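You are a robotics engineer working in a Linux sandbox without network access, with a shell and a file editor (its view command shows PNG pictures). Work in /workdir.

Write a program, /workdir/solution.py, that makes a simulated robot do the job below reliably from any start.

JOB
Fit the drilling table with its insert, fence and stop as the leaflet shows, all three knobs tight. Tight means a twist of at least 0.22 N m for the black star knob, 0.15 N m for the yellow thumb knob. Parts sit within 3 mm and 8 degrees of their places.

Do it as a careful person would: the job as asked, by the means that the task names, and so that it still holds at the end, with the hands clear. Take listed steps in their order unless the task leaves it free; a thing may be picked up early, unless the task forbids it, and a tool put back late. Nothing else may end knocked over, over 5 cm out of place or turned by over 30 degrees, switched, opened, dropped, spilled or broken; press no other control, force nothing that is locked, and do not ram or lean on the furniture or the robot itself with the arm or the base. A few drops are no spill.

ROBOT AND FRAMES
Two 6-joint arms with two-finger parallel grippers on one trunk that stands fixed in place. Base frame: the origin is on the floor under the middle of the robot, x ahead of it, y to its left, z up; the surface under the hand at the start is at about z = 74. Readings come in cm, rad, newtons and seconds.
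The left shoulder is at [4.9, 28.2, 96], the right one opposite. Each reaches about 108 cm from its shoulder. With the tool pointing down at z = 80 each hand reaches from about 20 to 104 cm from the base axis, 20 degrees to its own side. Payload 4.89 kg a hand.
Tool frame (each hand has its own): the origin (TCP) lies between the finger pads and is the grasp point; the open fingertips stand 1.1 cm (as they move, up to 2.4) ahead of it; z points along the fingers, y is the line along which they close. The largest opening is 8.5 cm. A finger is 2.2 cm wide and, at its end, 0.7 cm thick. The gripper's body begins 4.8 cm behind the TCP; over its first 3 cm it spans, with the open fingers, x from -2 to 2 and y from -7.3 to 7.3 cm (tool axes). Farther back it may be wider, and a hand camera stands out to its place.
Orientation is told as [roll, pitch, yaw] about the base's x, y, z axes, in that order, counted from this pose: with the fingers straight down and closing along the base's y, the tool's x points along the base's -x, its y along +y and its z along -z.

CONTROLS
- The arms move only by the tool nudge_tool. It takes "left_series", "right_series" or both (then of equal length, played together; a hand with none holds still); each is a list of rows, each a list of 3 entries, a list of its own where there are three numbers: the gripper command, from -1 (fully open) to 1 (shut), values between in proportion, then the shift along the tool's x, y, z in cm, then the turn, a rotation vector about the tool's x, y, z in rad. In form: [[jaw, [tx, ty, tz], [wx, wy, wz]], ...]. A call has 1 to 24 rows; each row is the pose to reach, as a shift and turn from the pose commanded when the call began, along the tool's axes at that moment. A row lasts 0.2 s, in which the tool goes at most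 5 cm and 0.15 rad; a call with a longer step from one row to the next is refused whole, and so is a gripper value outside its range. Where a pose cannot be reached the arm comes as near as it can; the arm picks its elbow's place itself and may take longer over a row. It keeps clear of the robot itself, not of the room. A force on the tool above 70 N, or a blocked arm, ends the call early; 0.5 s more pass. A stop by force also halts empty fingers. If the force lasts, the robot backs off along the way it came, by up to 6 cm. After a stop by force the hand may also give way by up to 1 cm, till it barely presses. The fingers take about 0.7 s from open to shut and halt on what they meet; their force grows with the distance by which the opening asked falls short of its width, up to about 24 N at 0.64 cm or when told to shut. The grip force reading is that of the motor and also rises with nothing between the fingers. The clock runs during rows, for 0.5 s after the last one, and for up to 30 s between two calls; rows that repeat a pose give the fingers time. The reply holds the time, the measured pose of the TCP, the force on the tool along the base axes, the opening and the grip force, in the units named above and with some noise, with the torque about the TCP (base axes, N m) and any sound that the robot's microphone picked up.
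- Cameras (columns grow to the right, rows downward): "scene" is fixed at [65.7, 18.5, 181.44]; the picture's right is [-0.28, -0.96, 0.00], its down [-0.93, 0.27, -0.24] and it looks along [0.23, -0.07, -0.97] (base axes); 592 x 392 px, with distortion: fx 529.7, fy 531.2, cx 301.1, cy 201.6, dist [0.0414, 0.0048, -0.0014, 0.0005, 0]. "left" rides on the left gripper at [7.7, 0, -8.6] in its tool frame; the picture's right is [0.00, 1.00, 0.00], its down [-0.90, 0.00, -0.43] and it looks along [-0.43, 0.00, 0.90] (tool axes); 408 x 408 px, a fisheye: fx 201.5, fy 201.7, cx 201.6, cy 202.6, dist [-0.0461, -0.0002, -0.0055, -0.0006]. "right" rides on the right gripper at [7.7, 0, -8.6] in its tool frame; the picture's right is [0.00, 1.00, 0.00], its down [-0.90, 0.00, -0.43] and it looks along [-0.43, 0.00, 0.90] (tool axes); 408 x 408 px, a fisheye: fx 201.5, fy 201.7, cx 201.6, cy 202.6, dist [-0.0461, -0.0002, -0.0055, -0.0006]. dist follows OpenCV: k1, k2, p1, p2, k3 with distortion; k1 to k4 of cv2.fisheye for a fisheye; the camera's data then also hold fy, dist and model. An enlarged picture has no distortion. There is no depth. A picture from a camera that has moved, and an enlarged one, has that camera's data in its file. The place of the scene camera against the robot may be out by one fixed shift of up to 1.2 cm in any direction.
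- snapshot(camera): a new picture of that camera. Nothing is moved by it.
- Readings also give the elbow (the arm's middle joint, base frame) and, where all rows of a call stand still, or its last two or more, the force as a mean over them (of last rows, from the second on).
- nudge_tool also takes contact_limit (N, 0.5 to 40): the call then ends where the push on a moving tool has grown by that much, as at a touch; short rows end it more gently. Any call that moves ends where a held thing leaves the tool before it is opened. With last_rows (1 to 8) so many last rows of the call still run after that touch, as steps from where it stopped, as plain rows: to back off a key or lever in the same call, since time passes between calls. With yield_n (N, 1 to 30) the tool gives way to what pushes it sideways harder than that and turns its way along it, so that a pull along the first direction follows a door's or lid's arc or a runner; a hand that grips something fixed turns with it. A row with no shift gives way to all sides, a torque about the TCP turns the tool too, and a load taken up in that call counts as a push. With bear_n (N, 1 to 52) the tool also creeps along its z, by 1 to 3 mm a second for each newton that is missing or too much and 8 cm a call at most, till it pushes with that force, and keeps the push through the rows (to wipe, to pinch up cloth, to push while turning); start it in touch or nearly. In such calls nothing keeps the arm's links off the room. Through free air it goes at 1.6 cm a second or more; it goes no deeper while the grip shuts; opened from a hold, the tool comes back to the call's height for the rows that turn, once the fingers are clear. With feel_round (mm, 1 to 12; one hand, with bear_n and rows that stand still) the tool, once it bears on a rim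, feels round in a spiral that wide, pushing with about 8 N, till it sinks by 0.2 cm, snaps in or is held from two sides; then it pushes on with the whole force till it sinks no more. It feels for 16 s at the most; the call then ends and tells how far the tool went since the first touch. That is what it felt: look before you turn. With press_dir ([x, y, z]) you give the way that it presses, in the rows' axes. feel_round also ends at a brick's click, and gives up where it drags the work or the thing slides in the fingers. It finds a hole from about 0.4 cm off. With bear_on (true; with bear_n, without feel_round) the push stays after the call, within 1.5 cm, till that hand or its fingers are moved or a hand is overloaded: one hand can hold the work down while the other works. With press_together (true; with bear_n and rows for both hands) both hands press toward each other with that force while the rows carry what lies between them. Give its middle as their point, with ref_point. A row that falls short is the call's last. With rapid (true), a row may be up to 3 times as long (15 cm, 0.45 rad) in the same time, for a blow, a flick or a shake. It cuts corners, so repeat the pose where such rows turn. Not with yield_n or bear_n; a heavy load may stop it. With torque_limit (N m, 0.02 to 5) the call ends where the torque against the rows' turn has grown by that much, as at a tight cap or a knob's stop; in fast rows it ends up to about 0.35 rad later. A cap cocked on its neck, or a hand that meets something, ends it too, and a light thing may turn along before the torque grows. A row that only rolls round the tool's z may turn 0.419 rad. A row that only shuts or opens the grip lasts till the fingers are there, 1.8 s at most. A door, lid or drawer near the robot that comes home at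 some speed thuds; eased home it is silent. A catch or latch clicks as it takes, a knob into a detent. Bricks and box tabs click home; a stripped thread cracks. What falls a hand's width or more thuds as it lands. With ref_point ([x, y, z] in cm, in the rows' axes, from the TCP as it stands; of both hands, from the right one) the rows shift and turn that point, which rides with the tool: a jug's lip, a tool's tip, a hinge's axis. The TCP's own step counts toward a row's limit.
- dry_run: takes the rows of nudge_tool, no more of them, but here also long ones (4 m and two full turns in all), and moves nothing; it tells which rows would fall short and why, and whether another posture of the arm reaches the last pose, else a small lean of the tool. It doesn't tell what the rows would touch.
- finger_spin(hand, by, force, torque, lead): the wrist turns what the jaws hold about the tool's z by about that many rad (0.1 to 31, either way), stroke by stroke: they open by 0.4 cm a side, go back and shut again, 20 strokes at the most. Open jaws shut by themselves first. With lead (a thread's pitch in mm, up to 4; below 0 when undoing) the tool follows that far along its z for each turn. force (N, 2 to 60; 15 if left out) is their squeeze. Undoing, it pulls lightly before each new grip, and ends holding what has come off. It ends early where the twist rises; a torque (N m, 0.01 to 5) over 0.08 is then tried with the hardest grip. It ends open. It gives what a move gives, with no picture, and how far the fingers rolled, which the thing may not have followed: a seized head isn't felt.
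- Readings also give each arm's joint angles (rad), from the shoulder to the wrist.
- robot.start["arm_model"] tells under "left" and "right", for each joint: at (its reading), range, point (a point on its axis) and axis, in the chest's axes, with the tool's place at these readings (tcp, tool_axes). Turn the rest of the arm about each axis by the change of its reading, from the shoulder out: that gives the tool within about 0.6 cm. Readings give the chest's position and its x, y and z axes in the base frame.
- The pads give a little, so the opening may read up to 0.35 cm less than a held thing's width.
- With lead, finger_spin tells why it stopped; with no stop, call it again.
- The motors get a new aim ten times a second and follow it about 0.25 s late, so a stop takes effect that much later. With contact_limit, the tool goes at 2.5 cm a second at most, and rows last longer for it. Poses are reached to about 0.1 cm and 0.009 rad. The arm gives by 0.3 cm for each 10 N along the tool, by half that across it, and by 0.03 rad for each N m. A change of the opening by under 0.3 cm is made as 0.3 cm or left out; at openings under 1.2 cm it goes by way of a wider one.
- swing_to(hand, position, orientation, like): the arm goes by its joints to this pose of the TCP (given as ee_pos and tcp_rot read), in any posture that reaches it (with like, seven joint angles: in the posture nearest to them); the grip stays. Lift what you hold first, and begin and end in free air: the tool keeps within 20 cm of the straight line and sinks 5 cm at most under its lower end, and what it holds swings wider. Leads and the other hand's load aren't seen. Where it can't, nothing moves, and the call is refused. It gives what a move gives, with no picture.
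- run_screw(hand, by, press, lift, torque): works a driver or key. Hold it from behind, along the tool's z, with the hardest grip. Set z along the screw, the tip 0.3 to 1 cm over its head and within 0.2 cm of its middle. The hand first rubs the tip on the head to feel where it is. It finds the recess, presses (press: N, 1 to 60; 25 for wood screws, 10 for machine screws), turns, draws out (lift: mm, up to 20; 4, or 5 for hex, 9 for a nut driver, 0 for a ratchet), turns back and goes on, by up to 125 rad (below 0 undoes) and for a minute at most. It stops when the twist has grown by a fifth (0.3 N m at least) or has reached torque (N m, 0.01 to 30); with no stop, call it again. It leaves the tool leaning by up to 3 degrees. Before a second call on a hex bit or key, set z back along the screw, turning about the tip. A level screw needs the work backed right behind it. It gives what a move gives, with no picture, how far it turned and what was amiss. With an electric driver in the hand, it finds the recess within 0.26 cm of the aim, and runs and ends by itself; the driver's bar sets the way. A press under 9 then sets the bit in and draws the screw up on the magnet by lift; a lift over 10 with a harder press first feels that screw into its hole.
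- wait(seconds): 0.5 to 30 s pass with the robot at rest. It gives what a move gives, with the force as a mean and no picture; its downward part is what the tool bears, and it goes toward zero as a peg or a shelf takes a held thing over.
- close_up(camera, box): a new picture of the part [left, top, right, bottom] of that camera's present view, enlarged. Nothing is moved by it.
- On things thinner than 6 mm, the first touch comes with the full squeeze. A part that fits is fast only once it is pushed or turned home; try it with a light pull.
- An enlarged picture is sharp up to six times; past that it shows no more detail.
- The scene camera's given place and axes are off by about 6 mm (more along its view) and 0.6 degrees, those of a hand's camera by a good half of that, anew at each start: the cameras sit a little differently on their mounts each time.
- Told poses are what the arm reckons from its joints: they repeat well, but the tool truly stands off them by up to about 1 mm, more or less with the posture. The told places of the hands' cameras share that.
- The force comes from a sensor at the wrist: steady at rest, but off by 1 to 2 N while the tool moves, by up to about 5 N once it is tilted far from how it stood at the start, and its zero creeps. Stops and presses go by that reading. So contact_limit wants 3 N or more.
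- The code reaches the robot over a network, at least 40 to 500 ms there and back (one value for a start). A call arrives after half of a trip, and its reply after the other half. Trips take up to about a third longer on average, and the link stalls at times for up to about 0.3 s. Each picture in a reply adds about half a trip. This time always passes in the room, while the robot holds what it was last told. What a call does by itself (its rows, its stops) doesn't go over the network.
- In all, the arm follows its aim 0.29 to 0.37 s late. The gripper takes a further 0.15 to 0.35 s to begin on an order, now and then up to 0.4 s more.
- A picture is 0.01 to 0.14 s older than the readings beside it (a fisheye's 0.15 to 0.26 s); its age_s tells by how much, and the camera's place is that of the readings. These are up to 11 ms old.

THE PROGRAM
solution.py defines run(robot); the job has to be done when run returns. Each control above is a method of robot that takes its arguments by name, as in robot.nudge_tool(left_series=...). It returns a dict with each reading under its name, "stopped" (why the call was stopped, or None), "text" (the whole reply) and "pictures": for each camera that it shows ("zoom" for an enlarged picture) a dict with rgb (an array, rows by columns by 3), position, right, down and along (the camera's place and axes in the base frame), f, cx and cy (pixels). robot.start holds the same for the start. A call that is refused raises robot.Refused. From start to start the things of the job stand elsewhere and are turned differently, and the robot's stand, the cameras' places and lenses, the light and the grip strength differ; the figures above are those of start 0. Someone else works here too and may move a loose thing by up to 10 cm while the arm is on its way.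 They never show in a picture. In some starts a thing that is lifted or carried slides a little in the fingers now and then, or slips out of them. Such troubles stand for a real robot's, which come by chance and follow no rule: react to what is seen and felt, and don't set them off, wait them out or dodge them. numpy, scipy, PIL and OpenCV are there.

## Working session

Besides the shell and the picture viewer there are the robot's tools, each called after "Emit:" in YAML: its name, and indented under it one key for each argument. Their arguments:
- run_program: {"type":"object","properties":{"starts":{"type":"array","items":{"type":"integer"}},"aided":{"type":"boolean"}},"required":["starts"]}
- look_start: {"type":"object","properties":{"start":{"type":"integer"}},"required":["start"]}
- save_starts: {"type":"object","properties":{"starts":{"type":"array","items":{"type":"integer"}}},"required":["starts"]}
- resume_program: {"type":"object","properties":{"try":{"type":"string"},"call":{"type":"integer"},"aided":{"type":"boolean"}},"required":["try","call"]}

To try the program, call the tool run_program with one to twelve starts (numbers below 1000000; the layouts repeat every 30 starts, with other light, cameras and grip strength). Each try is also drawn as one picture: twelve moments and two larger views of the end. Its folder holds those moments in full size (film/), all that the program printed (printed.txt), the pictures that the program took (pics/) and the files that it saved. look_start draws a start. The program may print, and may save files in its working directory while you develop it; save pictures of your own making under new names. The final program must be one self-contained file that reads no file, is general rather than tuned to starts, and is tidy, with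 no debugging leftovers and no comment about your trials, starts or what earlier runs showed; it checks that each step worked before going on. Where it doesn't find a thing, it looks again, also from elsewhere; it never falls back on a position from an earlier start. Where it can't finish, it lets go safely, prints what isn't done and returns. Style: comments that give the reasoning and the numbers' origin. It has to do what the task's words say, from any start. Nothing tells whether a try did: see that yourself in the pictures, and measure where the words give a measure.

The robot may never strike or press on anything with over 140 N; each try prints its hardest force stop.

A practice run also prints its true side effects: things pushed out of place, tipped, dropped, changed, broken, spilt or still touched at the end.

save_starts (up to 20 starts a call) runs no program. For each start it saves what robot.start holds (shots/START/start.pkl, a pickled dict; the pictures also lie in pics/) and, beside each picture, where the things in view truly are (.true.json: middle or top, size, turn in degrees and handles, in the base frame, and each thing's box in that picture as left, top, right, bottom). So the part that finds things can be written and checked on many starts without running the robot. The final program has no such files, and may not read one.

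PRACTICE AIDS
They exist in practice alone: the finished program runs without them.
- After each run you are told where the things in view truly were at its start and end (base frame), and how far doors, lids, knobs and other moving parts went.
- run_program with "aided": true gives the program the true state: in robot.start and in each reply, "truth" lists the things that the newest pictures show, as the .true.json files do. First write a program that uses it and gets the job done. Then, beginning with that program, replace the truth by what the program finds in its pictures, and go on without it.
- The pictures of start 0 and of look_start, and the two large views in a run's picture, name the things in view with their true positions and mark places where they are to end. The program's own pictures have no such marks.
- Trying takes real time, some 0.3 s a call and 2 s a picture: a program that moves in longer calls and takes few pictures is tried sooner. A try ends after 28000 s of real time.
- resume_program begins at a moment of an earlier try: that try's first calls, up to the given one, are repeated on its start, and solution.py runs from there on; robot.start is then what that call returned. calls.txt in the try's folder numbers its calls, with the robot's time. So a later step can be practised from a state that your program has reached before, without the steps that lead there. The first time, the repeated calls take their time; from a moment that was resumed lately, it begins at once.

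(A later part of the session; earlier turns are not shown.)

```bash
cd /workdir && cat src/c_vision.py
```

```text
# ----------------------------------------------------------------------------------- vision

def log_colour(rgb):
    """Redness, yellowness and brightness as logarithms, so that shade hardly changes a hue."""
    c = np.log(np.asarray(rgb, np.float32) + 8)
    return np.stack([c[..., 0] - c[..., 1], c[..., 1] - c[..., 2], c[..., 1]], -1)


# Colours are taken against the grey bench as the same camera sees it. Lit faces read (red,
# yellow): table 0.1, 0.05; insert 0.3, 0.3; fence 0.45, 0.3; stop 0.7, 0.25; thumb knob 0.1, 0.45;
# the blue boards -0.15, -0.15. Shaded faces read up to twice that.
COLOURS = {
    'pale': lambda r, y, v, lit: (v > 0.1 - 0.3 * lit) & (r > -0.02) & (r < 0.25),
    'brown': lambda r, y, v, lit: (r > 0.17) & (r < 0.6) & (y > 0.6 * r),
    'wood': lambda r, y, v, lit: (r > 0.16) & (r < 0.9) & (y > 0.35 * r),
    'red': lambda r, y, v, lit: (r > 0.42) & (y < 0.55 * r),
    'yellow': lambda r, y, v, lit: (y > 0.22) & (r < 0.5 * y),
    'blue': lambda r, y, v, lit: (r + y < -0.17) & (r < -0.06),
    'black': lambda r, y, v, lit: (v < -0.55 + 0.35 * lit) & (abs(r) < 0.14) & (y < 0.06) & (r + y > -0.25),
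    'steel': lambda r, y, v, lit: (v > -0.7) & (abs(r) < 0.16) & (abs(y) < 0.2),
}
WOODS = {'brown', 'wood', 'red'}               # in shade, these can be taken for one another


class Camera:
    """What is learnt about a camera: how it truly sits on its mount, and its tint."""

    def __init__(self, name):
        self.name, self.mount, self.grey = name, np.eye(4), np.zeros(3)


class View:
    """An enlarged (pinhole) picture; for a hand's camera, with the tool's pose and opening."""

    def __init__(self, picture, camera, tool=None, gap=None):
        self.camera, self.tool, self.gap = camera, tool, gap
        axes = np.array([picture['right'], picture['down'], picture['along']]).T
        self.told = pose(picture['position'], Rotation.from_matrix(axes).as_matrix())
        self.f, self.centre = picture['f'], np.array([picture['cx'], picture['cy']])
        self.image = cv2.GaussianBlur(picture['rgb'].astype(np.float32), (0, 0), 0.8)
        self.size, self.masks = np.array(self.image.shape[1::-1]), {}

    @property
    def frame(self):
        return self.told @ self.camera.mount

    def project(self, points):
        q = apply(inverse(self.frame), points)
        return self.f * q[..., :2] / np.maximum(q[..., 2:], 1e-3) + self.centre

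    def on_plane(self, pixels, z):
        """Where the sight lines through the pixels meet the height z."""
        frame = self.frame
        rays = np.insert((np.asarray(pixels) - self.centre) / self.f, 2, 1, axis=-1) @ frame[:3, :3].T
        return frame[:3, 3] + rays * (z - frame[2, 3]) / np.minimum(rays[..., 2:], -1e-3)

    def scale(self, point):
        """Pixels to the cm at a point."""
        return self.f / max(apply(inverse(self.frame), point)[2], 1.0)

    def mask(self, colour):
        if colour not in self.masks:
            self.masks[colour] = COLOURS[colour](*np.moveaxis(log_colour(self.image) - self.camera.grey, -1, 0), self.tool is not None)
        return self.masks[colour]

    def tint_at(self, points):
        x, y = self.project(points[self.shows(points)]).round().astype(int).T
        return log_colour(self.image[y, x])

    def shows(self, points, others=(), margin=0.08):
        """Which points are in the picture, hidden neither by the gripper nor by others."""
        pixels, eye = self.project(points), self.frame[:3, 3]
        seen = ((pixels > 3) & (pixels < self.size - 4)).all(1)
        for shape, T in others:
            seen &= ~shape.hides(apply(inverse(T), points), apply(inverse(T), eye), -margin)
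        if self.tool is not None:
            local, eye = apply(inverse(self.tool), points), apply(inverse(self.tool), eye)
            for box in gripper_boxes(self.gap)[:-2]:
                seen &= ~behind_box(local, eye, *box, -margin)
        return seen

    def edges_of(self, shape, T, others=(), anywhere=False):
        """The model's edge points in view: in space, in the picture, and their normals there."""
        points, directions = shape.seen_from(apply(inverse(T), self.frame[:3, 3]))
        points, ahead = apply(T, points), apply(T, points + 0.01 * directions)
        seen = self.shows(points, others) | anywhere
        pixels = self.project(points[seen])
        along = unit(self.project(ahead[seen]) - pixels)
        return points[seen], pixels, along[:, ::-1] * (1, -1)

    def nearest_edges(self, pixels, normals, reach):
        """How far along each normal the likeliest edge lies, and whether there is one."""
        steps = np.arange(-reach - 0.5, reach + 0.51, 0.5)
        probes = pixels[:, None] + steps[:, None] * normals[:, None]
        aside = normals[:, None, ::-1] * (1, -1)
        profile = sum(cv2.remap(self.image, (probes + k * aside).astype(np.float32), None,
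                                cv2.INTER_CUBIC, borderMode=cv2.BORDER_REPLICATE)
                      for k in (-1.5, 0, 1.5)) / 3
        slope, steps = norm(profile[:, 2:] - profile[:, :-2], axis=2), steps[1:-1]
        before, here, after = slope[:, :-2], slope[:, 1:-1], slope[:, 2:]
        # Grain makes slopes up to about 3 grey levels a pixel; above 25 an edge is beyond doubt.
        peaks = np.where((here >= before) & (here >= after) & (here > 4), np.minimum(here, 25), 0)
        best = (peaks * np.exp(-(steps[1:-1] / reach) ** 2)).argmax(1)
        a, b, c, peak = (m[np.arange(len(best)), best] for m in (before, here, after, peaks))
        return steps[1:-1][best] + 0.25 * (a - c) / np.minimum(a - 2 * b + c, -1e-6), peak > 0


# How far a fit may stray from its first guess: x, y, z, then the turns about these axes.
LEVEL = (1, 1, 1e-3, 1e-4, 1e-4, 0.3)          # upright, at a known height
UPRIGHT = (1, 1, 1, 1e-4, 1e-4, 0.3)
FREE = (1, 1, 1, 0.3, 0.3, 0.3)
FOUND = 0.74                                   # true fits match 0.8 to 1, false ones up to 0.7
MOUNT_DOUBT = (0.4, 0.4, 0.6, 0.007, 0.007, 0.007)      # as the cameras' data sheet gives it


def refine(shape, T, views, doubt=LEVEL, reach=0.3, others=(), axes=np.eye(3), calibrate=False):
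    """Move the pose until the model's edges lie on the pictures' (robust least squares, with a
    search that narrows from reach cm to two pixels). The doubt counts along the given axes. With
    calibrate, the camera's mount is solved for too. Returns the pose and the share of the edges
    in view that were matched."""
    frames = block_diag(axes, axes, np.eye(6))
    stiffness = frames / np.r_[doubt, MOUNT_DOUBT if calibrate else [1e-6] * 6] ** 2 @ frames.T
    if not shape.period:
        stiffness[3:6, 3:6] += 1e8 * np.outer(T[:3, 2], T[:3, 2])
    moved, camera, matched = np.zeros(12), views[0].camera, []
    for share in (1, 1, 0.6, 0.6, 0.35, 0.2, 0.1, 0.1):
        normal, gradient, matched = stiffness.copy(), -stiffness @ moved, []
        pivot = apply(T, shape.middle)
        for view in views:
            points, pixels, normals = view.edges_of(shape, T, others)
            if len(points) < 4:
                continue
            scale = view.scale(pivot)
            span = max(2.5, share * reach * scale, 0.05 * scale)
            offsets, found = view.nearest_edges(pixels, normals, span)
            matched.append(found & (abs(offsets) < 0.8 + 0.025 * scale))
            q = apply(inverse(view.frame), points)
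            in_camera = view.f / q[:, 2:] * np.c_[normals, -(normals * q[:, :2]).sum(1) / q[:, 2]]
            in_base = in_camera @ view.frame[:3, :3].T
            J = np.c_[in_base, np.cross(points - pivot, in_base), -in_camera, -np.cross(q, in_camera)]
            # Neighbouring points err together, so each counts as no better than two pixels.
            weights = found / (1 + (offsets / (0.3 * span)) ** 2) / 2.0 ** 2
            normal += J.T @ (weights[:, None] * J)
            gradient += J.T @ (weights * offsets)
        step = np.linalg.solve(normal, gradient)
        moved += step
        T = pose(pivot + step[:3], turn(step[3:6])) @ pose(-pivot) @ T
        if calibrate:
            camera.mount = camera.mount @ pose(step[6:9], turn(step[9:]))
    matched = np.concatenate(matched) if matched else []
    return T, np.sum(matched) / max(len(matched), 30)


def colour_share(shape, T, view, others=()):
    """The share of the thing's outline in the picture that has its colour."""
    core = apply(T, shape.core)
    x, y = view.project(core[view.shows(core, others)]).round().astype(int).T
    return view.mask(shape.colour)[y, x].sum() / max(len(x), 8)


class Matcher:
    """Coarse search for a shape in a view, shrunk so that the shape is about 70 pixels across."""

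    BINS = 8

    def __init__(self, shape, view, near):
        self.shape, self.view = shape, view
        self.shrink = min(1.0, 35 / (view.scale(near) * min(shape.radius, 8)))
        small = cv2.resize(view.image, None, fx=self.shrink, fy=self.shrink, interpolation=cv2.INTER_AREA)
        dx, dy = (cv2.Sobel(small, cv2.CV_32F, k, 1 - k, scale=1 / 8) for k in (1, 0))
        whole = np.sqrt((dx ** 2 + dy ** 2).sum(2))
        self.layers = []
        for a in np.arange(self.BINS) * np.pi / self.BINS:
            slope = norm(dx * np.cos(a) + dy * np.sin(a), axis=2)
            edge = np.minimum(whole / 12, 1) * (slope / (whole + 1e-3)) ** 4
            self.layers.append(cv2.GaussianBlur(edge.astype(np.float32), (0, 0), 0.9))
        self.layers.append(cv2.resize(view.mask(shape.colour).astype(np.float32), small.shape[1::-1],
                                      interpolation=cv2.INTER_AREA))

    def bins(self, normals):
        return np.round(np.arctan2(normals[:, 1], normals[:, 0]) / np.pi * self.BINS).astype(int) % self.BINS

    def slide(self, T, reach, others=()):
        """The best score of the pose moved level by up to reach cm, and that moved pose."""
        shape, view = self.shape, self.view
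        _, pixels, normals = view.edges_of(shape, T, others)
        core = apply(T, shape.core)
        core = view.project(core[view.shows(core, others)])
        if len(pixels) < 15 or len(core) < 4:
            return 0.0, T
        every = 1 + len(pixels) // 120
        pixels, normals = pixels[::every], normals[::every]
        middle = apply(T, shape.middle)
        n = int(reach * view.scale(middle) * self.shrink) + 1
        scores = []
        for spots, layers in ((pixels, self.bins(normals)), (core, [self.BINS] * len(core))):
            scores.append(sum(cv2.getRectSubPix(self.layers[k], (2 * n + 1,) * 2, tuple(spot))
                              for spot, k in zip((spots + 0.5) * self.shrink - 0.5, layers)) / len(spots))
        score = scores[0] * (0.3 + scores[1])
        best = np.array(np.unravel_index(score.argmax(), score.shape))[::-1]
        there = view.on_plane(view.project(middle) + (best - n) / self.shrink, middle[2])
        return score.max(), shifted(T, there - middle)


def search(shape, view, guesses, reach, others=(), doubt=LEVEL, axes=np.eye(3)):
    """The best pose within reach of any of the guesses, and its worth from 0 to 1."""
    matcher = Matcher(shape, view, guesses[0][:3, 3])
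    ranked = sorted((matcher.slide(T, reach, others) for T in guesses), key=lambda r: -r[0])
    results = []
    for _, T in ranked[:3]:
        T = matcher.slide(T, 0.3 * reach, others)[1]     # the perspective has changed with the place
        T, matched = refine(shape, T, [view], doubt, 0.12 * min(shape.radius, 6), others, axes)
        results.append((T, matched * min(1.0, 0.4 + 1.5 * colour_share(shape, T, view, others))))
    return max(results, key=lambda r: r[1])


def turned_about(shape, T, spread=np.pi):
    """The pose turned about the upright through the shape's middle, by up to spread each way."""
    if not shape.period:
        return [T]
    spread = min(spread, shape.period / 2 if tilt_of(T) < 0.1 else np.pi)
    step = 0.07 if shape.radius > 8 else 0.17
    middle = apply(T, shape.middle)
    angles = np.linspace(-spread, spread, 2 * int(np.ceil(spread / step)) + 1)
    return [flat(*middle, a) @ pose(-middle) @ T for a in angles]


def likely_places(shape, view, z, allowed, others, count):
    """Places at height z, best first with their promise, where the view has a patch of the shape's
    colour and size, or a washer's ring. Left out: where allowed says no, and things of like colour."""
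    middle = view.on_plane(view.size / 2, z)
    across = shape.radius * view.scale(middle)
    grid = np.dstack(np.meshgrid(*map(np.arange, view.size)))
    bench, grid = view.on_plane(grid[::2, ::2], BENCH_Z), view.on_plane(grid, z)
    alike = [(s, T) for s, T in others if s.colour == shape.colour or {s.colour, shape.colour} <= WOODS]
    free = view.shows(bench.reshape(-1, 3), alike, 0.25).reshape(bench.shape[:2])
    free = cv2.resize(free.astype(np.uint8), tuple(view.size))
    if shape is WASHER:
        matcher = Matcher(shape, view, middle)
        _, pixels, normals = view.edges_of(shape, pose(middle), anywhere=True)
        density = sum(cv2.getRectSubPix(matcher.layers[k], matcher.layers[k].shape[::-1], tuple(spot))
                      for spot, k in zip(pixels * matcher.shrink - 0.5, matcher.bins(normals)))
        density = cv2.resize(density / len(pixels), tuple(view.size)) * free
    else:
        mask = cv2.morphologyEx(view.mask(shape.colour) * free, cv2.MORPH_CLOSE,
                                np.ones((int(0.5 * across) + 1,) * 2)).astype(np.float32)   # fills a knob's cap
        density = cv2.GaussianBlur(mask, (0, 0), 0.3 * across) - cv2.blur(mask, (int(2.5 * across),) * 2)
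    density = np.float32(density * allowed(grid))
    places = []
    while len(places) < count and density.max() > 0.1:
        y, x = np.unravel_index(density.argmax(), density.shape)
        places.append((density[y, x], grid[y, x]))
        cv2.circle(density, (int(x), int(y)), int(0.7 * across) + 1, 0, -1)
    return places


def is_twin(shape, T, others):
    """Whether what was found is the other one of a pair."""
    return any(s is shape and norm(apply(T, s.middle) - apply(P, s.middle)) < 0.7 * s.radius for s, P in others)


def find(shape, views, allowed, others, rest):
    """The pose of a thing anywhere in these views, at the height and tilt of rest, or None."""
    middle = apply(rest, shape.middle)
    places = [(promise, place, view) for view in views
              for promise, place in likely_places(shape, view, middle[2], allowed, others, 6)]
    best, best_worth = None, FOUND
    for _, place, view in sorted(places, key=lambda p: -p[0])[:10]:
        T, worth = search(shape, view, turned_about(shape, shifted(rest, place - middle)), 0.5 * shape.radius, others)
        log('      find', shape.name, fmt(T), 'worth %.2f' % worth)
        if worth > best_worth and allowed(apply(T, shape.middle)) and not is_twin(shape, T, others):
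            best, best_worth = T, worth
        if best_worth > 0.86:
            break
    return best


def crossing(views, points):
    """The point nearest to the sight lines from each view to its point."""
    across = [np.eye(3) - np.outer(*[unit(p - view.frame[:3, 3])] * 2) for view, p in zip(views, points)]
    return np.linalg.solve(sum(across) + 1e-3 * np.eye(3),
                           sum(A @ p for A, p in zip(across, points)) + 1e-3 * np.mean(points, axis=0))


def find_tumbled(shape, views, middle, others):
    """The pose of a thing near middle that may lie any way up, and its worth. Turns from all over
    are tried in one view; the best are varied ever less, and placed by all views together."""
    matchers, random = [Matcher(shape, view, middle) for view in views], np.random.default_rng(0)
    reach, fine = 0.4 * shape.radius + 0.5, min(1.0, 4 / shape.radius)

    def rotated(T, rotation):
        return pose(apply(T, shape.middle), rotation @ T[:3, :3]) @ pose(-shape.middle)

    def sighted(T):
        scores, poses = zip(*(matcher.slide(T, reach, others) for matcher in matchers))
        there = crossing(views, [apply(P, shape.middle) for P in poses])
        return sum(scores), shifted(T, there - apply(T, shape.middle))

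    def best(count, scored):
        return [T for _, T in sorted(scored, key=lambda s: -s[0])[:count]]

    upright = pose(middle - shape.middle)
    # 1500 random turns leave gaps of about 0.2 rad; a symmetric thing needs fewer.
    turns = Rotation.random(100 + int(1400 * shape.period / (2 * np.pi)), random_state=0).as_matrix()
    guesses = turned_about(shape, upright) + [rotated(upright, R) for R in turns]
    guesses = best(8, map(sighted, best(50, (matchers[0].slide(T, reach) for T in guesses))))
    for spread in (0.15 * fine, 0.07 * fine):
        varied = [rotated(T, turn(random.normal(0, spread, 3))) for T in guesses for _ in range(8)]
        guesses = best(6, map(sighted, guesses + varied))
    results = []
    for T in guesses:
        for narrowed in (0.5, 0.2):
            T, matched = refine(shape, T, views, FREE, narrowed, others)
        colour = np.mean([colour_share(shape, T, view, others) for view in views])
        results.append((T, matched * min(1.0, 0.4 + 1.5 * colour)))
    return max(results, key=lambda r: r[1])


def find_boards(view, allowed, others):
    """The boards that the parts come on. Their edges hardly stand out from the bench, so each is
    first taken as the rectangle round a large blue patch."""
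    count, labels = cv2.connectedComponents(view.mask(BOARD.colour).astype(np.uint8))
    for label in range(1, count):
        points = view.on_plane(np.argwhere(labels == label)[:, ::-1], BENCH_Z + BOARD_THICKNESS)
        if len(points) > 200 and allowed(points.mean(0)):
            middle, sides, degrees = cv2.minAreaRect(points[:, :2].astype(np.float32))
            if max(sides) > 22 and min(sides) > 8:
                yaw = wrap(np.radians(degrees + 90 * (sides[0] > sides[1])), np.pi)
                yield refine(BOARD, flat(*middle, points[0, 2], yaw), [view], LEVEL, 1.5, others)[0]
```

```bash
cd /workdir && cat src/d_hand.py src/e_grips.py
```

```text
# ------------------------------------------------------------------------------------ hands

class Failed(Exception):
    """The job cannot be finished."""


class Retry(Exception):
    """Something was not as expected: look again and repeat the step."""


DOWN = np.diag([-1.0, 1.0, -1.0])
OPEN, SHUT = 8.5, 0.0


def tool_pose(position, yaw=0.0, lean=0.0):
    """Fingers down and closing along y at yaw 0; lean points them away from the camera's side."""
    return pose(position, turn((0, 0, yaw)) @ DOWN @ turn((0, -lean, 0)))


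def tool_yaw(T):
    return np.arctan2(-T[0, 1], T[1, 1])


def between(A, B, step=4.0, angle=0.13):
    """Poses from A (left out) to B, within a row's limits of 5 cm and 0.15 rad. The turn about the
    upright goes the way that the wrist can: never through a yaw of 180 degrees."""
    shift, yaw = B[:3, 3] - A[:3, 3], tool_yaw(B) - tool_yaw(A)
    rest = rotvec(A[:3, :3].T @ turn((0, 0, -yaw)) @ B[:3, :3])
    n = int(max(1, np.ceil(norm(shift) / step), np.ceil((abs(yaw) + norm(rest)) / angle)))
    return [pose(A[:3, 3] + s * shift, turn((0, 0, s * yaw)) @ A[:3, :3] @ turn(s * rest))
            for s in np.arange(1, n + 1) / n]


class Hand:
    def __init__(self, robot, name):
        self.robot, self.name, self.side = robot, name, 1 if name == 'left' else -1
        self.camera, self.opening = Camera(name), OPEN
        self.load, self.held, self.width = None, None, None     # a part, its pose in the tool, its width
        self.read(robot.start)
        self.aim = self.tool                      # rows count from the pose commanded last
        self.pivot = np.array(robot.start['arm_model'][name]['point'][0])
        self.lens = robot.start['pictures'][name]
        self.eye = inverse(self.tool) @ View(self.lens, self.camera).told

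    def read(self, reply):
        angles = reply[self.name + '_tcp_rot']
        self.tool = pose(reply[self.name + '_ee_pos'], Rotation.from_euler('xyz', angles).as_matrix() @ DOWN)
        self.gap, self.force = reply[self.name + '_finger_gap'], np.array(reply[self.name + '_force'])
        self.stopped, self.reply = reply['stopped'], reply

    def rows(self, poses):
        jaw = float(1 - self.opening / 4.25)
        steps = [inverse(self.aim) @ T for T in poses]
        return {self.name + '_series': [[jaw, D[:3, 3].tolist(), rotvec(D[:3, :3]).tolist()] for D in steps]}

    def play(self, poses, **options):
        """Run through the poses; returns whether it got to the end without a stop."""
        for first in range(0, len(poses), 22):
            part = poses[first:first + 22]
            self.read(self.robot.nudge_tool(**self.rows(part), **options))
            miss = inverse(part[-1]) @ self.tool
            miss = np.r_[miss[:3, 3], rotvec(miss[:3, :3])]
            # A free move lands within 0.1 cm and 0.009 rad of its aim, so the reading corrects
            # the aim kept here only in part; after anything else the reading is all there is.
            landed = not self.stopped and norm(miss[:3]) < 0.2 and norm(miss[3:]) < 0.015
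            self.aim = part[-1] @ pose(0.3 * miss[:3], turn(0.3 * miss[3:])) if landed else self.tool
            log('    %s t=%.1f' % (self.name, self.reply['t']), np.round(self.tool[:3, 3], 2), 'F', self.force, 'gap', self.gap, (self.stopped or '')[:70], options or '')
            self.check_load()
            if self.stopped:
                return False
        return True

    def check_load(self):
        part = self.load
        if part is None:
            return
        part.pose = self.tool @ self.held
        if 'left the tool' in (self.stopped or '') or self.gap < self.width - 0.8:
            self.load, part.lost = None, True
            raise Retry('the %s slipped out of the fingers' % part.shape.name)

    def go(self, *targets, step=4.0, still=0, **options):
        """Straight moves through the targets, then as many rows at rest as still says."""
        poses = []
        for A, B in zip((self.aim,) + targets, targets):
            poses += between(A, B, step)
        return self.play(poses + poses[-1:] * still, **options)

    def rise(self, by, **options):
        return self.go(shifted(self.aim, by * UP), **options)

    def feel_to(self, T):
        """Move by short rows, so that a touch ends the move gently; returns whether it touched."""
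        return not self.go(T, step=0.15, contact_limit=4)

    def press_down(self, force, **options):
        self.play([self.aim] * 4, bear_n=force, press_dir=(-self.aim[2, :3]).tolist(), **options)

    def grip(self, opening):
        self.opening = float(np.clip(opening, SHUT, OPEN))
        self.play([self.aim] * 3)

    def release(self, by):
        self.load = None
        self.grip(self.gap + by)

    def spin(self, torque, pitch):
        self.read(self.robot.finger_spin(hand=self.name, by=31, force=15, torque=torque, lead=pitch))
        self.aim, self.opening = self.tool, self.gap
        log('  spin t=%.0f' % self.reply['t'], np.round(self.tool[:3, 3], 2), self.reply['fingers rolled'], self.reply['strokes'], self.stopped)

    def try_twist(self, enough):
        """Grip hard and wind up in small steps; returns the twist that was borne, in N m."""
        def twist():
            return self.reply[self.name + '_ft_torque'][2]

        self.play([self.aim] * 3)
        idle = twist()
        self.grip(SHUT)
        for _ in range(12):
            self.play([self.aim @ flat(0, 0, 0, 0.015)] * 3)
            log('  twist %.2f idle %.2f' % (twist(), idle), '%.3f' % tool_yaw(self.tool))
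            if twist() - idle > enough:
                break
        return twist() - idle

    def reaches(self, T):
        """With 1.5 cm to spare: at full stretch the arm moves badly."""
        outward = unit((T[:3, 3] - self.pivot) * (1, 1, 0))
        poses = [shifted(T, 1.5 * outward + z * UP) for z in (3, 0)]
        return 'every row is in reach' in self.robot.dry_run(**self.rows(poses))['text']

    def settle_at(self, T, tolerance=0.025):
        """The joints stick, so a move lands up to 0.07 cm off and small corrections are swallowed.
        Step up and towards the robot and come back, until the level error and the yaw are small."""
        self.go(T)
        for attempt in range(8):
            miss = inverse(T) @ self.tool
            off, askew = norm((self.tool - T)[:2, 3]), abs(rotvec(miss[:3, :3])[2])
            if off < tolerance * (1 + attempt / 6) and askew < 0.003 * (1 + attempt / 6):
                return
            a = wrap(1.9 * attempt, np.pi)
            aside = shifted(T, (-0.3 * np.cos(a), 0.3 * np.sin(a), 0.3))
            self.go(aside @ pose(rotation=turn((0, 0, 0.04 * (askew > 0.003)))), T)

    def look(self, point, radius):
        """An enlarged picture of what lies within radius of the point."""
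        q = apply(inverse(self.tool @ self.eye), point)
        angle = np.arccos(unit(q)[2])
        f, k1 = self.lens['f'], self.lens['dist'][0]
        middle = (self.lens['cx'], self.lens['cy']) + f * angle * (1 + k1 * angle ** 2) * unit(q[:2])
        half = np.clip(f * np.arctan(radius / norm(q)), 30, 140)
        size = np.array(self.lens['rgb'].shape[1::-1])
        middle = np.clip(middle, half, size - half)
        box = np.r_[middle - half, middle + half].astype(int).tolist()
        picture = self.robot.close_up(camera=self.name, box=box)['pictures']['zoom']
        # The camera's told place and the tool's have different offsets; moves go by the tool's.
        picture = dict(picture, position=(self.tool @ self.eye)[:3, 3])
        return View(picture, self.camera, self.tool, self.gap)

    def viewpoint(self, point, distance, yaw, lean=0.0):
        """The tool pose from which the camera has the point straight ahead."""
        T = tool_pose((0, 0, 0), yaw, lean)
        return shifted(T, point - apply(T @ self.eye, (0, 0, distance)))


# -------------------------------------------------------------------------- grips and fits

class Grip:
    """Pads on two faces, width apart, about a point of the part; yaw is the tool's in the part's
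    frame. The fingertips go depth past the point, or spare less if they meet something first."""

    def __init__(self, point, yaw, width, depth, spare=0.8, play=1.0):
        self.point, self.yaw, self.width, self.depth, self.spare = point, yaw, width, depth, spare
        self.opening = width + play

    def tool(self, T, lean, short=0.0):
        return T @ tool_pose(self.point, self.yaw, lean) @ pose((0, 0, self.depth - short - fingertip_reach(self.width)))


def turns(count, first=0.0):
    return first + np.arange(count) * 2 * np.pi / count


# Grips to fit a part with. They are as deep as its place allows, since it may slide in the fingers.
# The insert is best taken along the pocket's notches; across them, its lower half must stay free.
FITTING_GRIPS = {
    INSERT: [Grip((0, 0, 0.8), yaw, 5.0, 0.55, 0.5, 0.7) for yaw in turns(2, np.pi / 2)]
            + [Grip((0, 0, 1.0), yaw, 5.0, 0.35, 0.2, 0.7) for yaw in turns(2)],
    FENCE: [Grip((0, 0, 3.0), yaw, 1.8, 1.2, play=1.2) for yaw in turns(2, np.pi / 2)],
    WASHER: [Grip((0, 0, 0.15), yaw, 2.4, 0.65) for yaw in turns(8)],
    STAR: [Grip((0, 0, 3.45), yaw, 3.8, 1.6) for yaw in turns(6)],
    THUMB: [Grip((0, 0, 2.2), yaw, 2.75, 1.4) for yaw in turns(6)],
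    STOP: [Grip((-2.4, 0, 4.2), 0, 3.4, 1.0)],
}
# Grips for a part that has fallen over or is hemmed in, to stand it on a free bit of the bench.
RESCUE_GRIPS = {
    INSERT: [Grip(turn((0, 0, yaw)) @ (along, 0, 0.9), yaw, 5.0, 0.5, 0.4, 0.7)
             for along in (0, 1.4, -1.4, 2.1, -2.1) for yaw in turns(4)],
    FENCE: [Grip((0, y, 3.4), yaw, 1.8, 1.0, 0.6) for y in (0, -3) for yaw in turns(2, np.pi / 2)],
    WASHER: [Grip((0, 0, 0.15), yaw, 2.4, 0.65, play=0.6) for yaw in turns(24)],
    STAR: [Grip((0, 0, 3.45), yaw, 3.8 + 0.3 * (k % 2), 1.0, 0.5) for k, yaw in enumerate(turns(12))],
    THUMB: [Grip((0, 0, 2.2), yaw, 2.75 + 0.2 * (k % 2), 0.8, 0.5) for k, yaw in enumerate(turns(12))],
    STOP: [Grip((-2.2, 0, z), yaw, 3.4, 0.9, 0.5) for z in (3.2, 4.2, 1.8) for yaw in turns(2)]
          + [Grip((-1.13, 0, 4.5), yaw, 4.45, 0.9, 0.5) for yaw in turns(2, np.pi / 2)],
}

# entry: how far above its place a part meets the stud or the pocket. slack: how far above it the
# part may be let go, where the fingers cannot follow. yaw, lean: the tool's liked turn and most
# lean. standoff: the stop's block comes down this far in front of the wall, whose edge would catch it.
Fit = namedtuple('Fit', 'entry slack yaw lean standoff', defaults=(0.0, 0.3, 0.0))
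FITS = {
    INSERT: Fit(INSERT_HEIGHT, 0.9, np.pi / 2, 0.0),
    FENCE: Fit(STUD_HEIGHT, 0.3, np.pi / 2, 0.0),
    WASHER: Fit(STUD_HEIGHT - FOOT_HEIGHT, 0.9),
    STAR: Fit(0.5, 0.22),
    STOP: Fit(PIN_HEIGHT - FENCE_HEIGHT, 0.3, standoff=0.6),
    THUMB: Fit(0.4, 0.2),
}
# travel: from where a knob rests on the thread's start to its seat. pitch: mm, M8 and M6.
# tight: what the job asks, in N m. torque: what is applied, well above that and short of stripping.
Thread = namedtuple('Thread', 'travel pitch tight torque')
THREADS = {STAR: Thread(0.7, 1.25, 0.22, 0.38), THUMB: Thread(0.6, 1.0, 0.15, 0.28)}
```

```bash
cd /workdir && sed -n 1,330p src/f_job.py
```

```text
# -------------------------------------------------------------------------------------- job

BOARD_Z, TABLE_Z = BENCH_Z + BOARD_THICKNESS, BENCH_Z + TABLE_THICKNESS
WORK_X = 65.0          # with the table's middle here, either hand reaches every stud upright
MOST_YAW = 2.4         # of the tool: the wrist has to be able to turn on from there


def on_bench(points):
    """The part of the bench between its front edge and the leaflet that the arms can get to."""
    return (points[..., 0] > 45) & (points[..., 0] < 106) & (abs(points[..., 1]) < 64)


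class Part:
    def __init__(self, shape, T):
        self.shape, self.pose = shape, T
        self.base = None         # what it is fitted to, and moves with
        self.lost = False

    @property
    def middle(self):
        return apply(self.pose, self.shape.middle)

    @property
    def extremes(self):
        return apply(self.pose, self.shape.extremes)


class Bench:
    """Knows where everything is, finds it again, and moves the hands about without touching it."""

    def __init__(self, robot):
        self.robot, self.scene, self.parts = robot, Camera('scene'), []
        self.left, self.right = self.hands = Hand(robot, 'left'), Hand(robot, 'right')
        self.measured = {}       # which hand has measured a part since anything was last touched

    def others(self, part):
        return [(p.shape, p.pose) for p in self.parts if p is not part and not p.lost]

    def update(self, part, T):
        log('  update', part.shape.name, fmt(T), 'by', np.round((T - part.pose)[:3, 3], 3))
        for p in self.parts:
            if p.base is part:
                self.update(p, T @ inverse(part.pose) @ p.pose)
        part.pose = T

    # ---------------------------------------------------------------------------- moving

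    def skyline(self, a, b, margin, load=None):
        """The top of the tallest thing within margin of the level line from a to b."""
        points = np.vstack([p.extremes for p in self.parts if p is not load] + [(*a[:2], BOARD_Z)])
        offsets, way = points[:, :2] - a[:2], (b - a)[:2]
        share = np.clip(offsets @ way / (way @ way + 1e-6), 0, 1)
        return points[norm(offsets - share[:, None] * way, axis=1) < margin, 2].max()

    def clearance(self, T, opening, part):
        """The least distance from the hand at T to the bench and to all things but the part."""
        boxes, points = gripper_boxes(opening), apply(T, gripper_points(opening))
        gaps = [points[:, 2].min() - BENCH_Z]
        for shape, P in self.others(part):
            if gaps[0] > 0 and norm((P - T)[:3, 3]) < shape.radius + 30:
                local = apply(inverse(T) @ P, shape.extremes)
                gaps.append(shape.distance(apply(inverse(P), points)).min())
                gaps += [box_distance(local, *box).min() for box in boxes]
        return min(gaps)

    def travel(self, hand, T):
        """Up, across and down to T, with hand and load 1.5 cm clear of everything known."""
        body = gripper_points(hand.opening)
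        if hand.load:
            body = np.vstack([body, apply(hand.held, hand.load.shape.extremes)])
        path = [hand.aim] + between(hand.aim, T)
        below = max(-(body @ P[2, :3]).min() for P in path)
        lean = max(np.sqrt(1 - min(P[2, 2] ** 2, 1)) for P in path)
        margin = (4 + hand.load.shape.radius if hand.load else 12) + 20 * max(lean - 0.3, 0)
        height = self.skyline(hand.aim[:3, 3], T[:3, 3], margin, hand.load) + below + 1.5
        start, end = (shifted(P, max(height - P[2, 3], 0) * UP) for P in (hand.aim, T))
        way = [start] if start[2, 3] > hand.aim[2, 3] else []
        if end[2, 3] > T[2, 3] + 0.5:            # down among things, which may have been moved
            arrived = hand.go(*way, end) and hand.go(T, step=0.5, still=2, contact_limit=7)
        else:
            arrived = hand.go(*way, T, still=3)
        if not arrived:
            raise Retry('the %s hand was stopped on its way' % hand.name)

    def park(self, hand):
        """Beside the robot, out of the other arm's way and the scene camera's view."""
        T = tool_pose((52, 48 * hand.side, 102))
        if norm((hand.aim - T)[:3, 3]) > 1:
            hand.go(shifted(hand.aim, max(0, 94 - hand.aim[2, 3]) * UP), T)

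    def use(self, hand):
        self.park(self.right if hand is self.left else self.left)
        return hand

    def hand_for(self, point):
        return self.use(self.left if point[1] > 3 else self.right)

    # --------------------------------------------------------------------------- looking

    def learn_grey(self, view, centre):
        """The camera's tint, from the bare front part of the bench."""
        grid = np.array([(centre[0] + x, centre[1] + y, BENCH_Z) for x in range(-12, 13, 2) for y in range(-30, 31, 2)])
        view.camera.grey = np.median(view.tint_at(grid), axis=0)
        log('grey', view.camera.name, view.camera.grey)

    def scene_view(self, corner=(0, 0), share=1.0):
        size = np.array(self.robot.start['pictures']['scene']['rgb'].shape[1::-1])
        box = np.r_[corner * size, np.add(corner, share) * size].astype(int).tolist()
        return View(self.robot.close_up(camera='scene', box=box)['pictures']['zoom'], self.scene)

    def overviews(self):
        """Sets of views of the whole bench: the scene camera's, whole and in overlapping tiles
        enlarged 2.4 times; then, for as long as more are wanted, the hands' from place to place."""
        for hand in self.hands:
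            self.park(hand)
        yield [self.scene_view()] + [self.scene_view((u, v), 0.42) for u in (0, 0.29, 0.58) for v in (0, 0.29, 0.58)]
        for x, y in ((90, 42), (90, 12), (64, 12), (64, 42), (90, -18), (90, -42), (64, -42), (64, -18)):
            point = np.array([x, y, BOARD_Z])
            yield [self.view_of(self.hand_for(point), point, 36, 0, 24)]

    def view_of(self, hand, point, distance, yaw, radius, lean=0.0):
        """Move so that the camera faces the point, fingertips clear of what is there, and look."""
        for more in (0, 0.15, 0.3, 0.45):
            T = hand.viewpoint(point, distance, yaw, lean + more)
            short = self.skyline(T[:3, 3], T[:3, 3], 8) + 4.0 - T[2, 3]
            T = hand.viewpoint(point, distance + 1.3 * max(short, 0), yaw, lean + more)
            if hand.reaches(T):
                break
        self.travel(hand, T)
        return hand.look(point, radius)

    def survey(self, wanted):
        """Find the wanted things, each standing upright at about its given height."""
        for hand in self.hands:
            below = np.array([hand.tool[0, 3] + 4, hand.tool[1, 3], BENCH_Z])
            self.learn_grey(hand.look(below, 14), below)
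            self.park(hand)
        whole = self.scene_view()
        self.learn_grey(whole, (62, 0))
        found = [None] * len(wanted)
        for views in self.overviews():
            for k, (shape, z) in enumerate(wanted):
                if found[k] is None:
                    suited = views[:1] if shape.radius > 8 else views[1:] or views
                    T = find(shape, suited, on_bench, self.others(None), flat(0, 0, z))
                    if T is not None:
                        log('survey', shape.name, fmt(T))
                        found[k] = Part(shape, T)
                        self.parts.append(found[k])
            if all(found):
                break
        else:
            raise Failed('the %s was not found' % wanted[found.index(None)][0].name)
        for T in find_boards(whole, on_bench, self.others(None)):
            risers = [flat(*p.pose[:3, 3], yaw_of(T)) for p in found if p.shape is WASHER and norm((p.pose - T)[:2, 3]) < 16]
            self.parts += [Part(BOARD, T)] + [Part(RISER, R) for R in risers]
        return found

    def calibrate(self, hand, table):
        """Find how the hand's camera sits: the table must come out the same from every side."""
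        self.use(hand).grip(OPEN)
        if table.lost:
            self.seek(table)
        middle, others = apply(table.pose, (-1, 0, 0)), self.others(table)
        views = [self.view_of(hand, middle, 25, yaw, 17, lean)
                 for yaw, lean in ((-1.5, 0), (-0.7, 0.3), (0, 0), (0.7, -0.3), (1.5, 0))]
        hand.camera.mount = np.eye(4)
        T = search(TABLE, views[2], turned_about(TABLE, table.pose, 0.07), 3, others)[0]
        for reach in (1.0, 0.5, 0.2):
            T, matched = refine(TABLE, T, views, LEVEL, reach, others, calibrate=True)
        log('calib', hand.name, fmt(T), matched, np.round(hand.camera.mount[:3, 3], 2), np.round(rotvec(hand.camera.mount[:3, :3]), 4))
        if matched < 0.85:
            hand.camera.mount, table.lost = np.eye(4), True
            raise Retry('the table does not look the same from all sides')
        self.update(table, T)
        self.measured[table] = hand

    def measure(self, hand, part):
        """Look at a part from two sides; returns whether it is there."""
        shape, others, views, T = part.shape, self.others(part), [], part.pose
        doubt = LEVEL if shape is TABLE or part.base else UPRIGHT
        for yaw, room in ((0.45, 3.5), (-0.45, 1.5)):
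            views.append(self.view_of(hand, apply(T, shape.middle), 16 + 0.65 * shape.radius, yaw, shape.radius + room))
            T, worth = search(shape, views[-1], turned_about(shape, T, 0.1), room - 0.5, others, doubt)
            log('  measure', shape.name, fmt(T), 'worth %.2f' % worth)
            if worth < 0.55:
                return False
        for reach in (0.5, 0.15):
            T, matched = refine(shape, T, views, doubt, reach, others)
        if doubt is UPRIGHT:                     # it may have come to rest aslant
            aslant, better = refine(shape, refine(shape, T, views, FREE, 0.5, others)[0], views, FREE, 0.15, others)
            log('  aslant', fmt(aslant), 'matched %.2f' % better)
            if better > matched + 0.06 or (tilt_of(T) > 0.05 and better >= matched):
                T, matched = aslant, better
        log('  measure', shape.name, fmt(T), 'matched %.2f' % matched)
        if matched > 0.68:
            self.update(part, T)
            self.measured[part] = hand
        return matched > 0.68

    def make_out(self, part, place):
        """Look at a place from three sides; returns whether the part lies there, any way up."""
        shape, others, hand = part.shape, self.others(part), self.hand_for(place)
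        views, sightings = [], []
        for yaw in (0, 0.9, -0.9):
            views.append(self.view_of(hand, place, 19 + 0.65 * shape.radius, yaw, shape.radius + 4))
            near = likely_places(shape, views[-1], place[2], lambda p: norm(p - place, axis=-1) < shape.radius + 2, others, 1)
            if not near and len(views) == 1:
                return False
            sightings.append(near[0][1] if near else place)
            place = crossing(views, sightings)
            place[2] = np.clip(place[2], BENCH_Z, BENCH_Z + 10)
        T, worth = find_tumbled(shape, views, place, others)
        log('  make out', shape.name, fmt(T), np.round(apply(T, shape.middle), 2), 'from', np.round(place, 1), 'worth %.2f' % worth)
        if worth < 0.62 or apply(T, shape.extremes)[:, 2].min() < BENCH_Z - 0.5 or is_twin(shape, T, others):
            return False
        # Of the poses that look the same, keep the one nearest to how the part stood.
        flips = [np.eye(3)] + [turn((np.pi, 0, 0))] * (shape in (INSERT, WASHER))
        spins = turns(round(2 * np.pi / (shape.period or 2 * np.pi)))
        alike = [T @ pose(shape.middle, turn((0, 0, a)) @ R) @ pose(-shape.middle) for R in flips for a in spins]
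        T = max(alike, key=lambda P: 9 * P[2, 2] + np.trace(P[:3, :3].T @ part.pose[:3, :3]))
        self.update(part, flat(*T[:2, 3], TABLE_Z, yaw_of(T)) if shape is TABLE else T)
        return True

    def seek(self, part):
        """Find a part that is not where it was: round about there first, then all over the bench."""
        shape, last, tried = part.shape, np.r_[part.middle[:2], TABLE_Z], []
        hand = self.hand_for(last)
        hand.grip(OPEN)
        nearby = ([self.view_of(hand, last, 32, yaw, 18)] for yaw in (0, 1.2))
        for views in chain(nearby, self.overviews()):
            places = [found for view in views for found in likely_places(shape, view, TABLE_Z, on_bench, self.others(part), 4)]
            log('  seek', shape.name, [(round(float(p), 2), np.round(q, 0)[:2].tolist()) for p, q in places])
            places = [(promise - 0.005 * norm(place - last), place) for promise, place in places if promise > 0.2]
            enough = len(tried) + 3
            for _, place in sorted(places, key=lambda p: -p[0]):
                if len(tried) < enough and all(norm(place - p) > 2 for p in tried):
                    tried.append(place)
                    if self.make_out(part, place):
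                        part.lost = False
                        return
        raise Failed('the %s was not found again' % shape.name)

    def locate(self, part, hand=None):
        """Measure a part with the given hand, or else the nearer one; returns that hand."""
        for _ in range(3):
            if part.lost:
                self.seek(part)
            chosen = self.use(hand) if hand else self.hand_for(part.middle)
            if self.measured.get(part) is chosen or self.measure(chosen, part):
                return chosen
            part.lost = True
        raise Failed('the %s cannot be made out' % part.shape.name)


class Handling(Bench):
    """Picks parts up and puts them down."""

    def can_grip(self, hand, part, grip, lean, room):
        G = grip.tool(part.pose, lean, grip.spare)
        return (abs(tool_yaw(G)) < MOST_YAW and G[2, 2] < -0.45 and self.clearance(G, grip.opening, part) > room
                and hand.reaches(grip.tool(part.pose, lean)))

    def fitting_grip(self, hand, part):
        """The grip and lean that need the least turning, are clear of other things and in reach."""
        fit = FITS[part.shape]
        ways = [(grip, lean) for grip in FITTING_GRIPS[part.shape] for lean in np.arange(0, fit.lean + 0.01, 0.1)]
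        ways.sort(key=lambda way: abs(wrap(tool_yaw(way[0].tool(part.pose, 0)) - fit.yaw)) + 2 * way[1])
        if tilt_of(part.pose) < 0.45:
            for room in (0.25, 0.1):
                for grip, lean in ways:
                    if self.can_grip(hand, part, grip, lean, room):
                        return grip, lean
        return None

    def rescue_grip(self, hand, part):
        """A grip and lean, and how the part is then to rest: upright if the hand can lean far enough
        about the closing line (1.05 rad away from its camera, 0.55 towards it), else a quarter turn
        nearer to that, else merely elsewhere."""
        ways = []
        for rank, grip in enumerate(RESCUE_GRIPS[part.shape]):
            for lean in np.arange(-3.1, 3.15, 0.1):
                G = grip.tool(part.pose, lean)
                first, roll = np.arctan2(-G[2, 0], -G[2, 2]), np.arcsin(G[2, 1])
                for rest, worse in ((0, 0), (np.pi / 2, 4), (-np.pi / 2, 4), (np.pi, 8)):
                    last = wrap(lean - rest)
                    if -1.06 < min(first, last) and max(first, last) < 0.56 and abs(roll) < 0.8:
                        cost = worse + (first + 0.1) ** 2 + (last + 0.1) ** 2 + 4 * roll ** 2 + 0.05 * abs(tool_yaw(G)) + 0.01 * rank
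                        ways.append((cost, grip, lean, turn((0, 0, grip.yaw)) @ turn((0, rest, 0)) @ turn((0, 0, -grip.yaw))))
        ways.sort(key=lambda way: way[0])
        for room in (0.25, 0.05):
            for cost, grip, lean, rest in ways:
                if self.can_grip(hand, part, grip, lean, room):
                    log('rescue', part.shape.name, 'cost %.2f lean %.2f' % (cost, lean), grip.point, '%.2f' % grip.yaw, np.round(rotvec(rest), 2))
                    return grip, lean, rest
        raise Failed('there is no way to grip the %s' % part.shape.name)

    def pick(self, hand, part, grip, lean):
        """Grip a located part and lift it a little."""
        shape, G = part.shape, grip.tool(part.pose, lean)
        log('pick', shape.name, 'yaw %.2f' % grip.yaw, lean)
        self.measured.clear()
        # The fingers come down between the planes of the two faces, from just above the part.
        way_up = unit(UP - G[2, 1] * G[:3, 1])
        tip = apply(G, (0, 0, fingertip_reach(grip.opening)))
        near = norm(part.extremes - tip, axis=1) < 7
        above = ((part.extremes[near] - tip) @ way_up).max() + 0.8
        hand.grip(grip.opening)
        self.travel(hand, shifted(G, above * way_up))
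        T, matched = refine(shape, part.pose, [hand.look(part.middle, shape.radius + 0.7)], LEVEL, 0.3, self.others(part))
        log('  pregrasp matched %.2f' % matched)
        if matched < 0.5:
            raise Retry('the %s has moved' % shape.name)
        self.update(part, T)
        G = grip.tool(T, lean)
        hand.settle_at(shifted(G, above * way_up), 0.06)
        if hand.feel_to(G):
            hand.rise(0.1)
        short = (hand.tool - G)[:3, 3] @ way_up
        log('  down to', '%.2f' % short)
        if short > grip.spare + 0.15:
            raise Retry('the fingers met something above the %s' % shape.name)
        hand.grip(SHUT)
        if abs(hand.gap - grip.width) > 0.45:
            raise Retry('the fingers closed to %.1f cm on the %s' % (hand.gap, shape.name))
        hand.load, hand.held, hand.width = part, inverse(hand.tool) @ T, hand.gap
        hand.rise(1.5, still=3)
        self.check_hold(hand)
```

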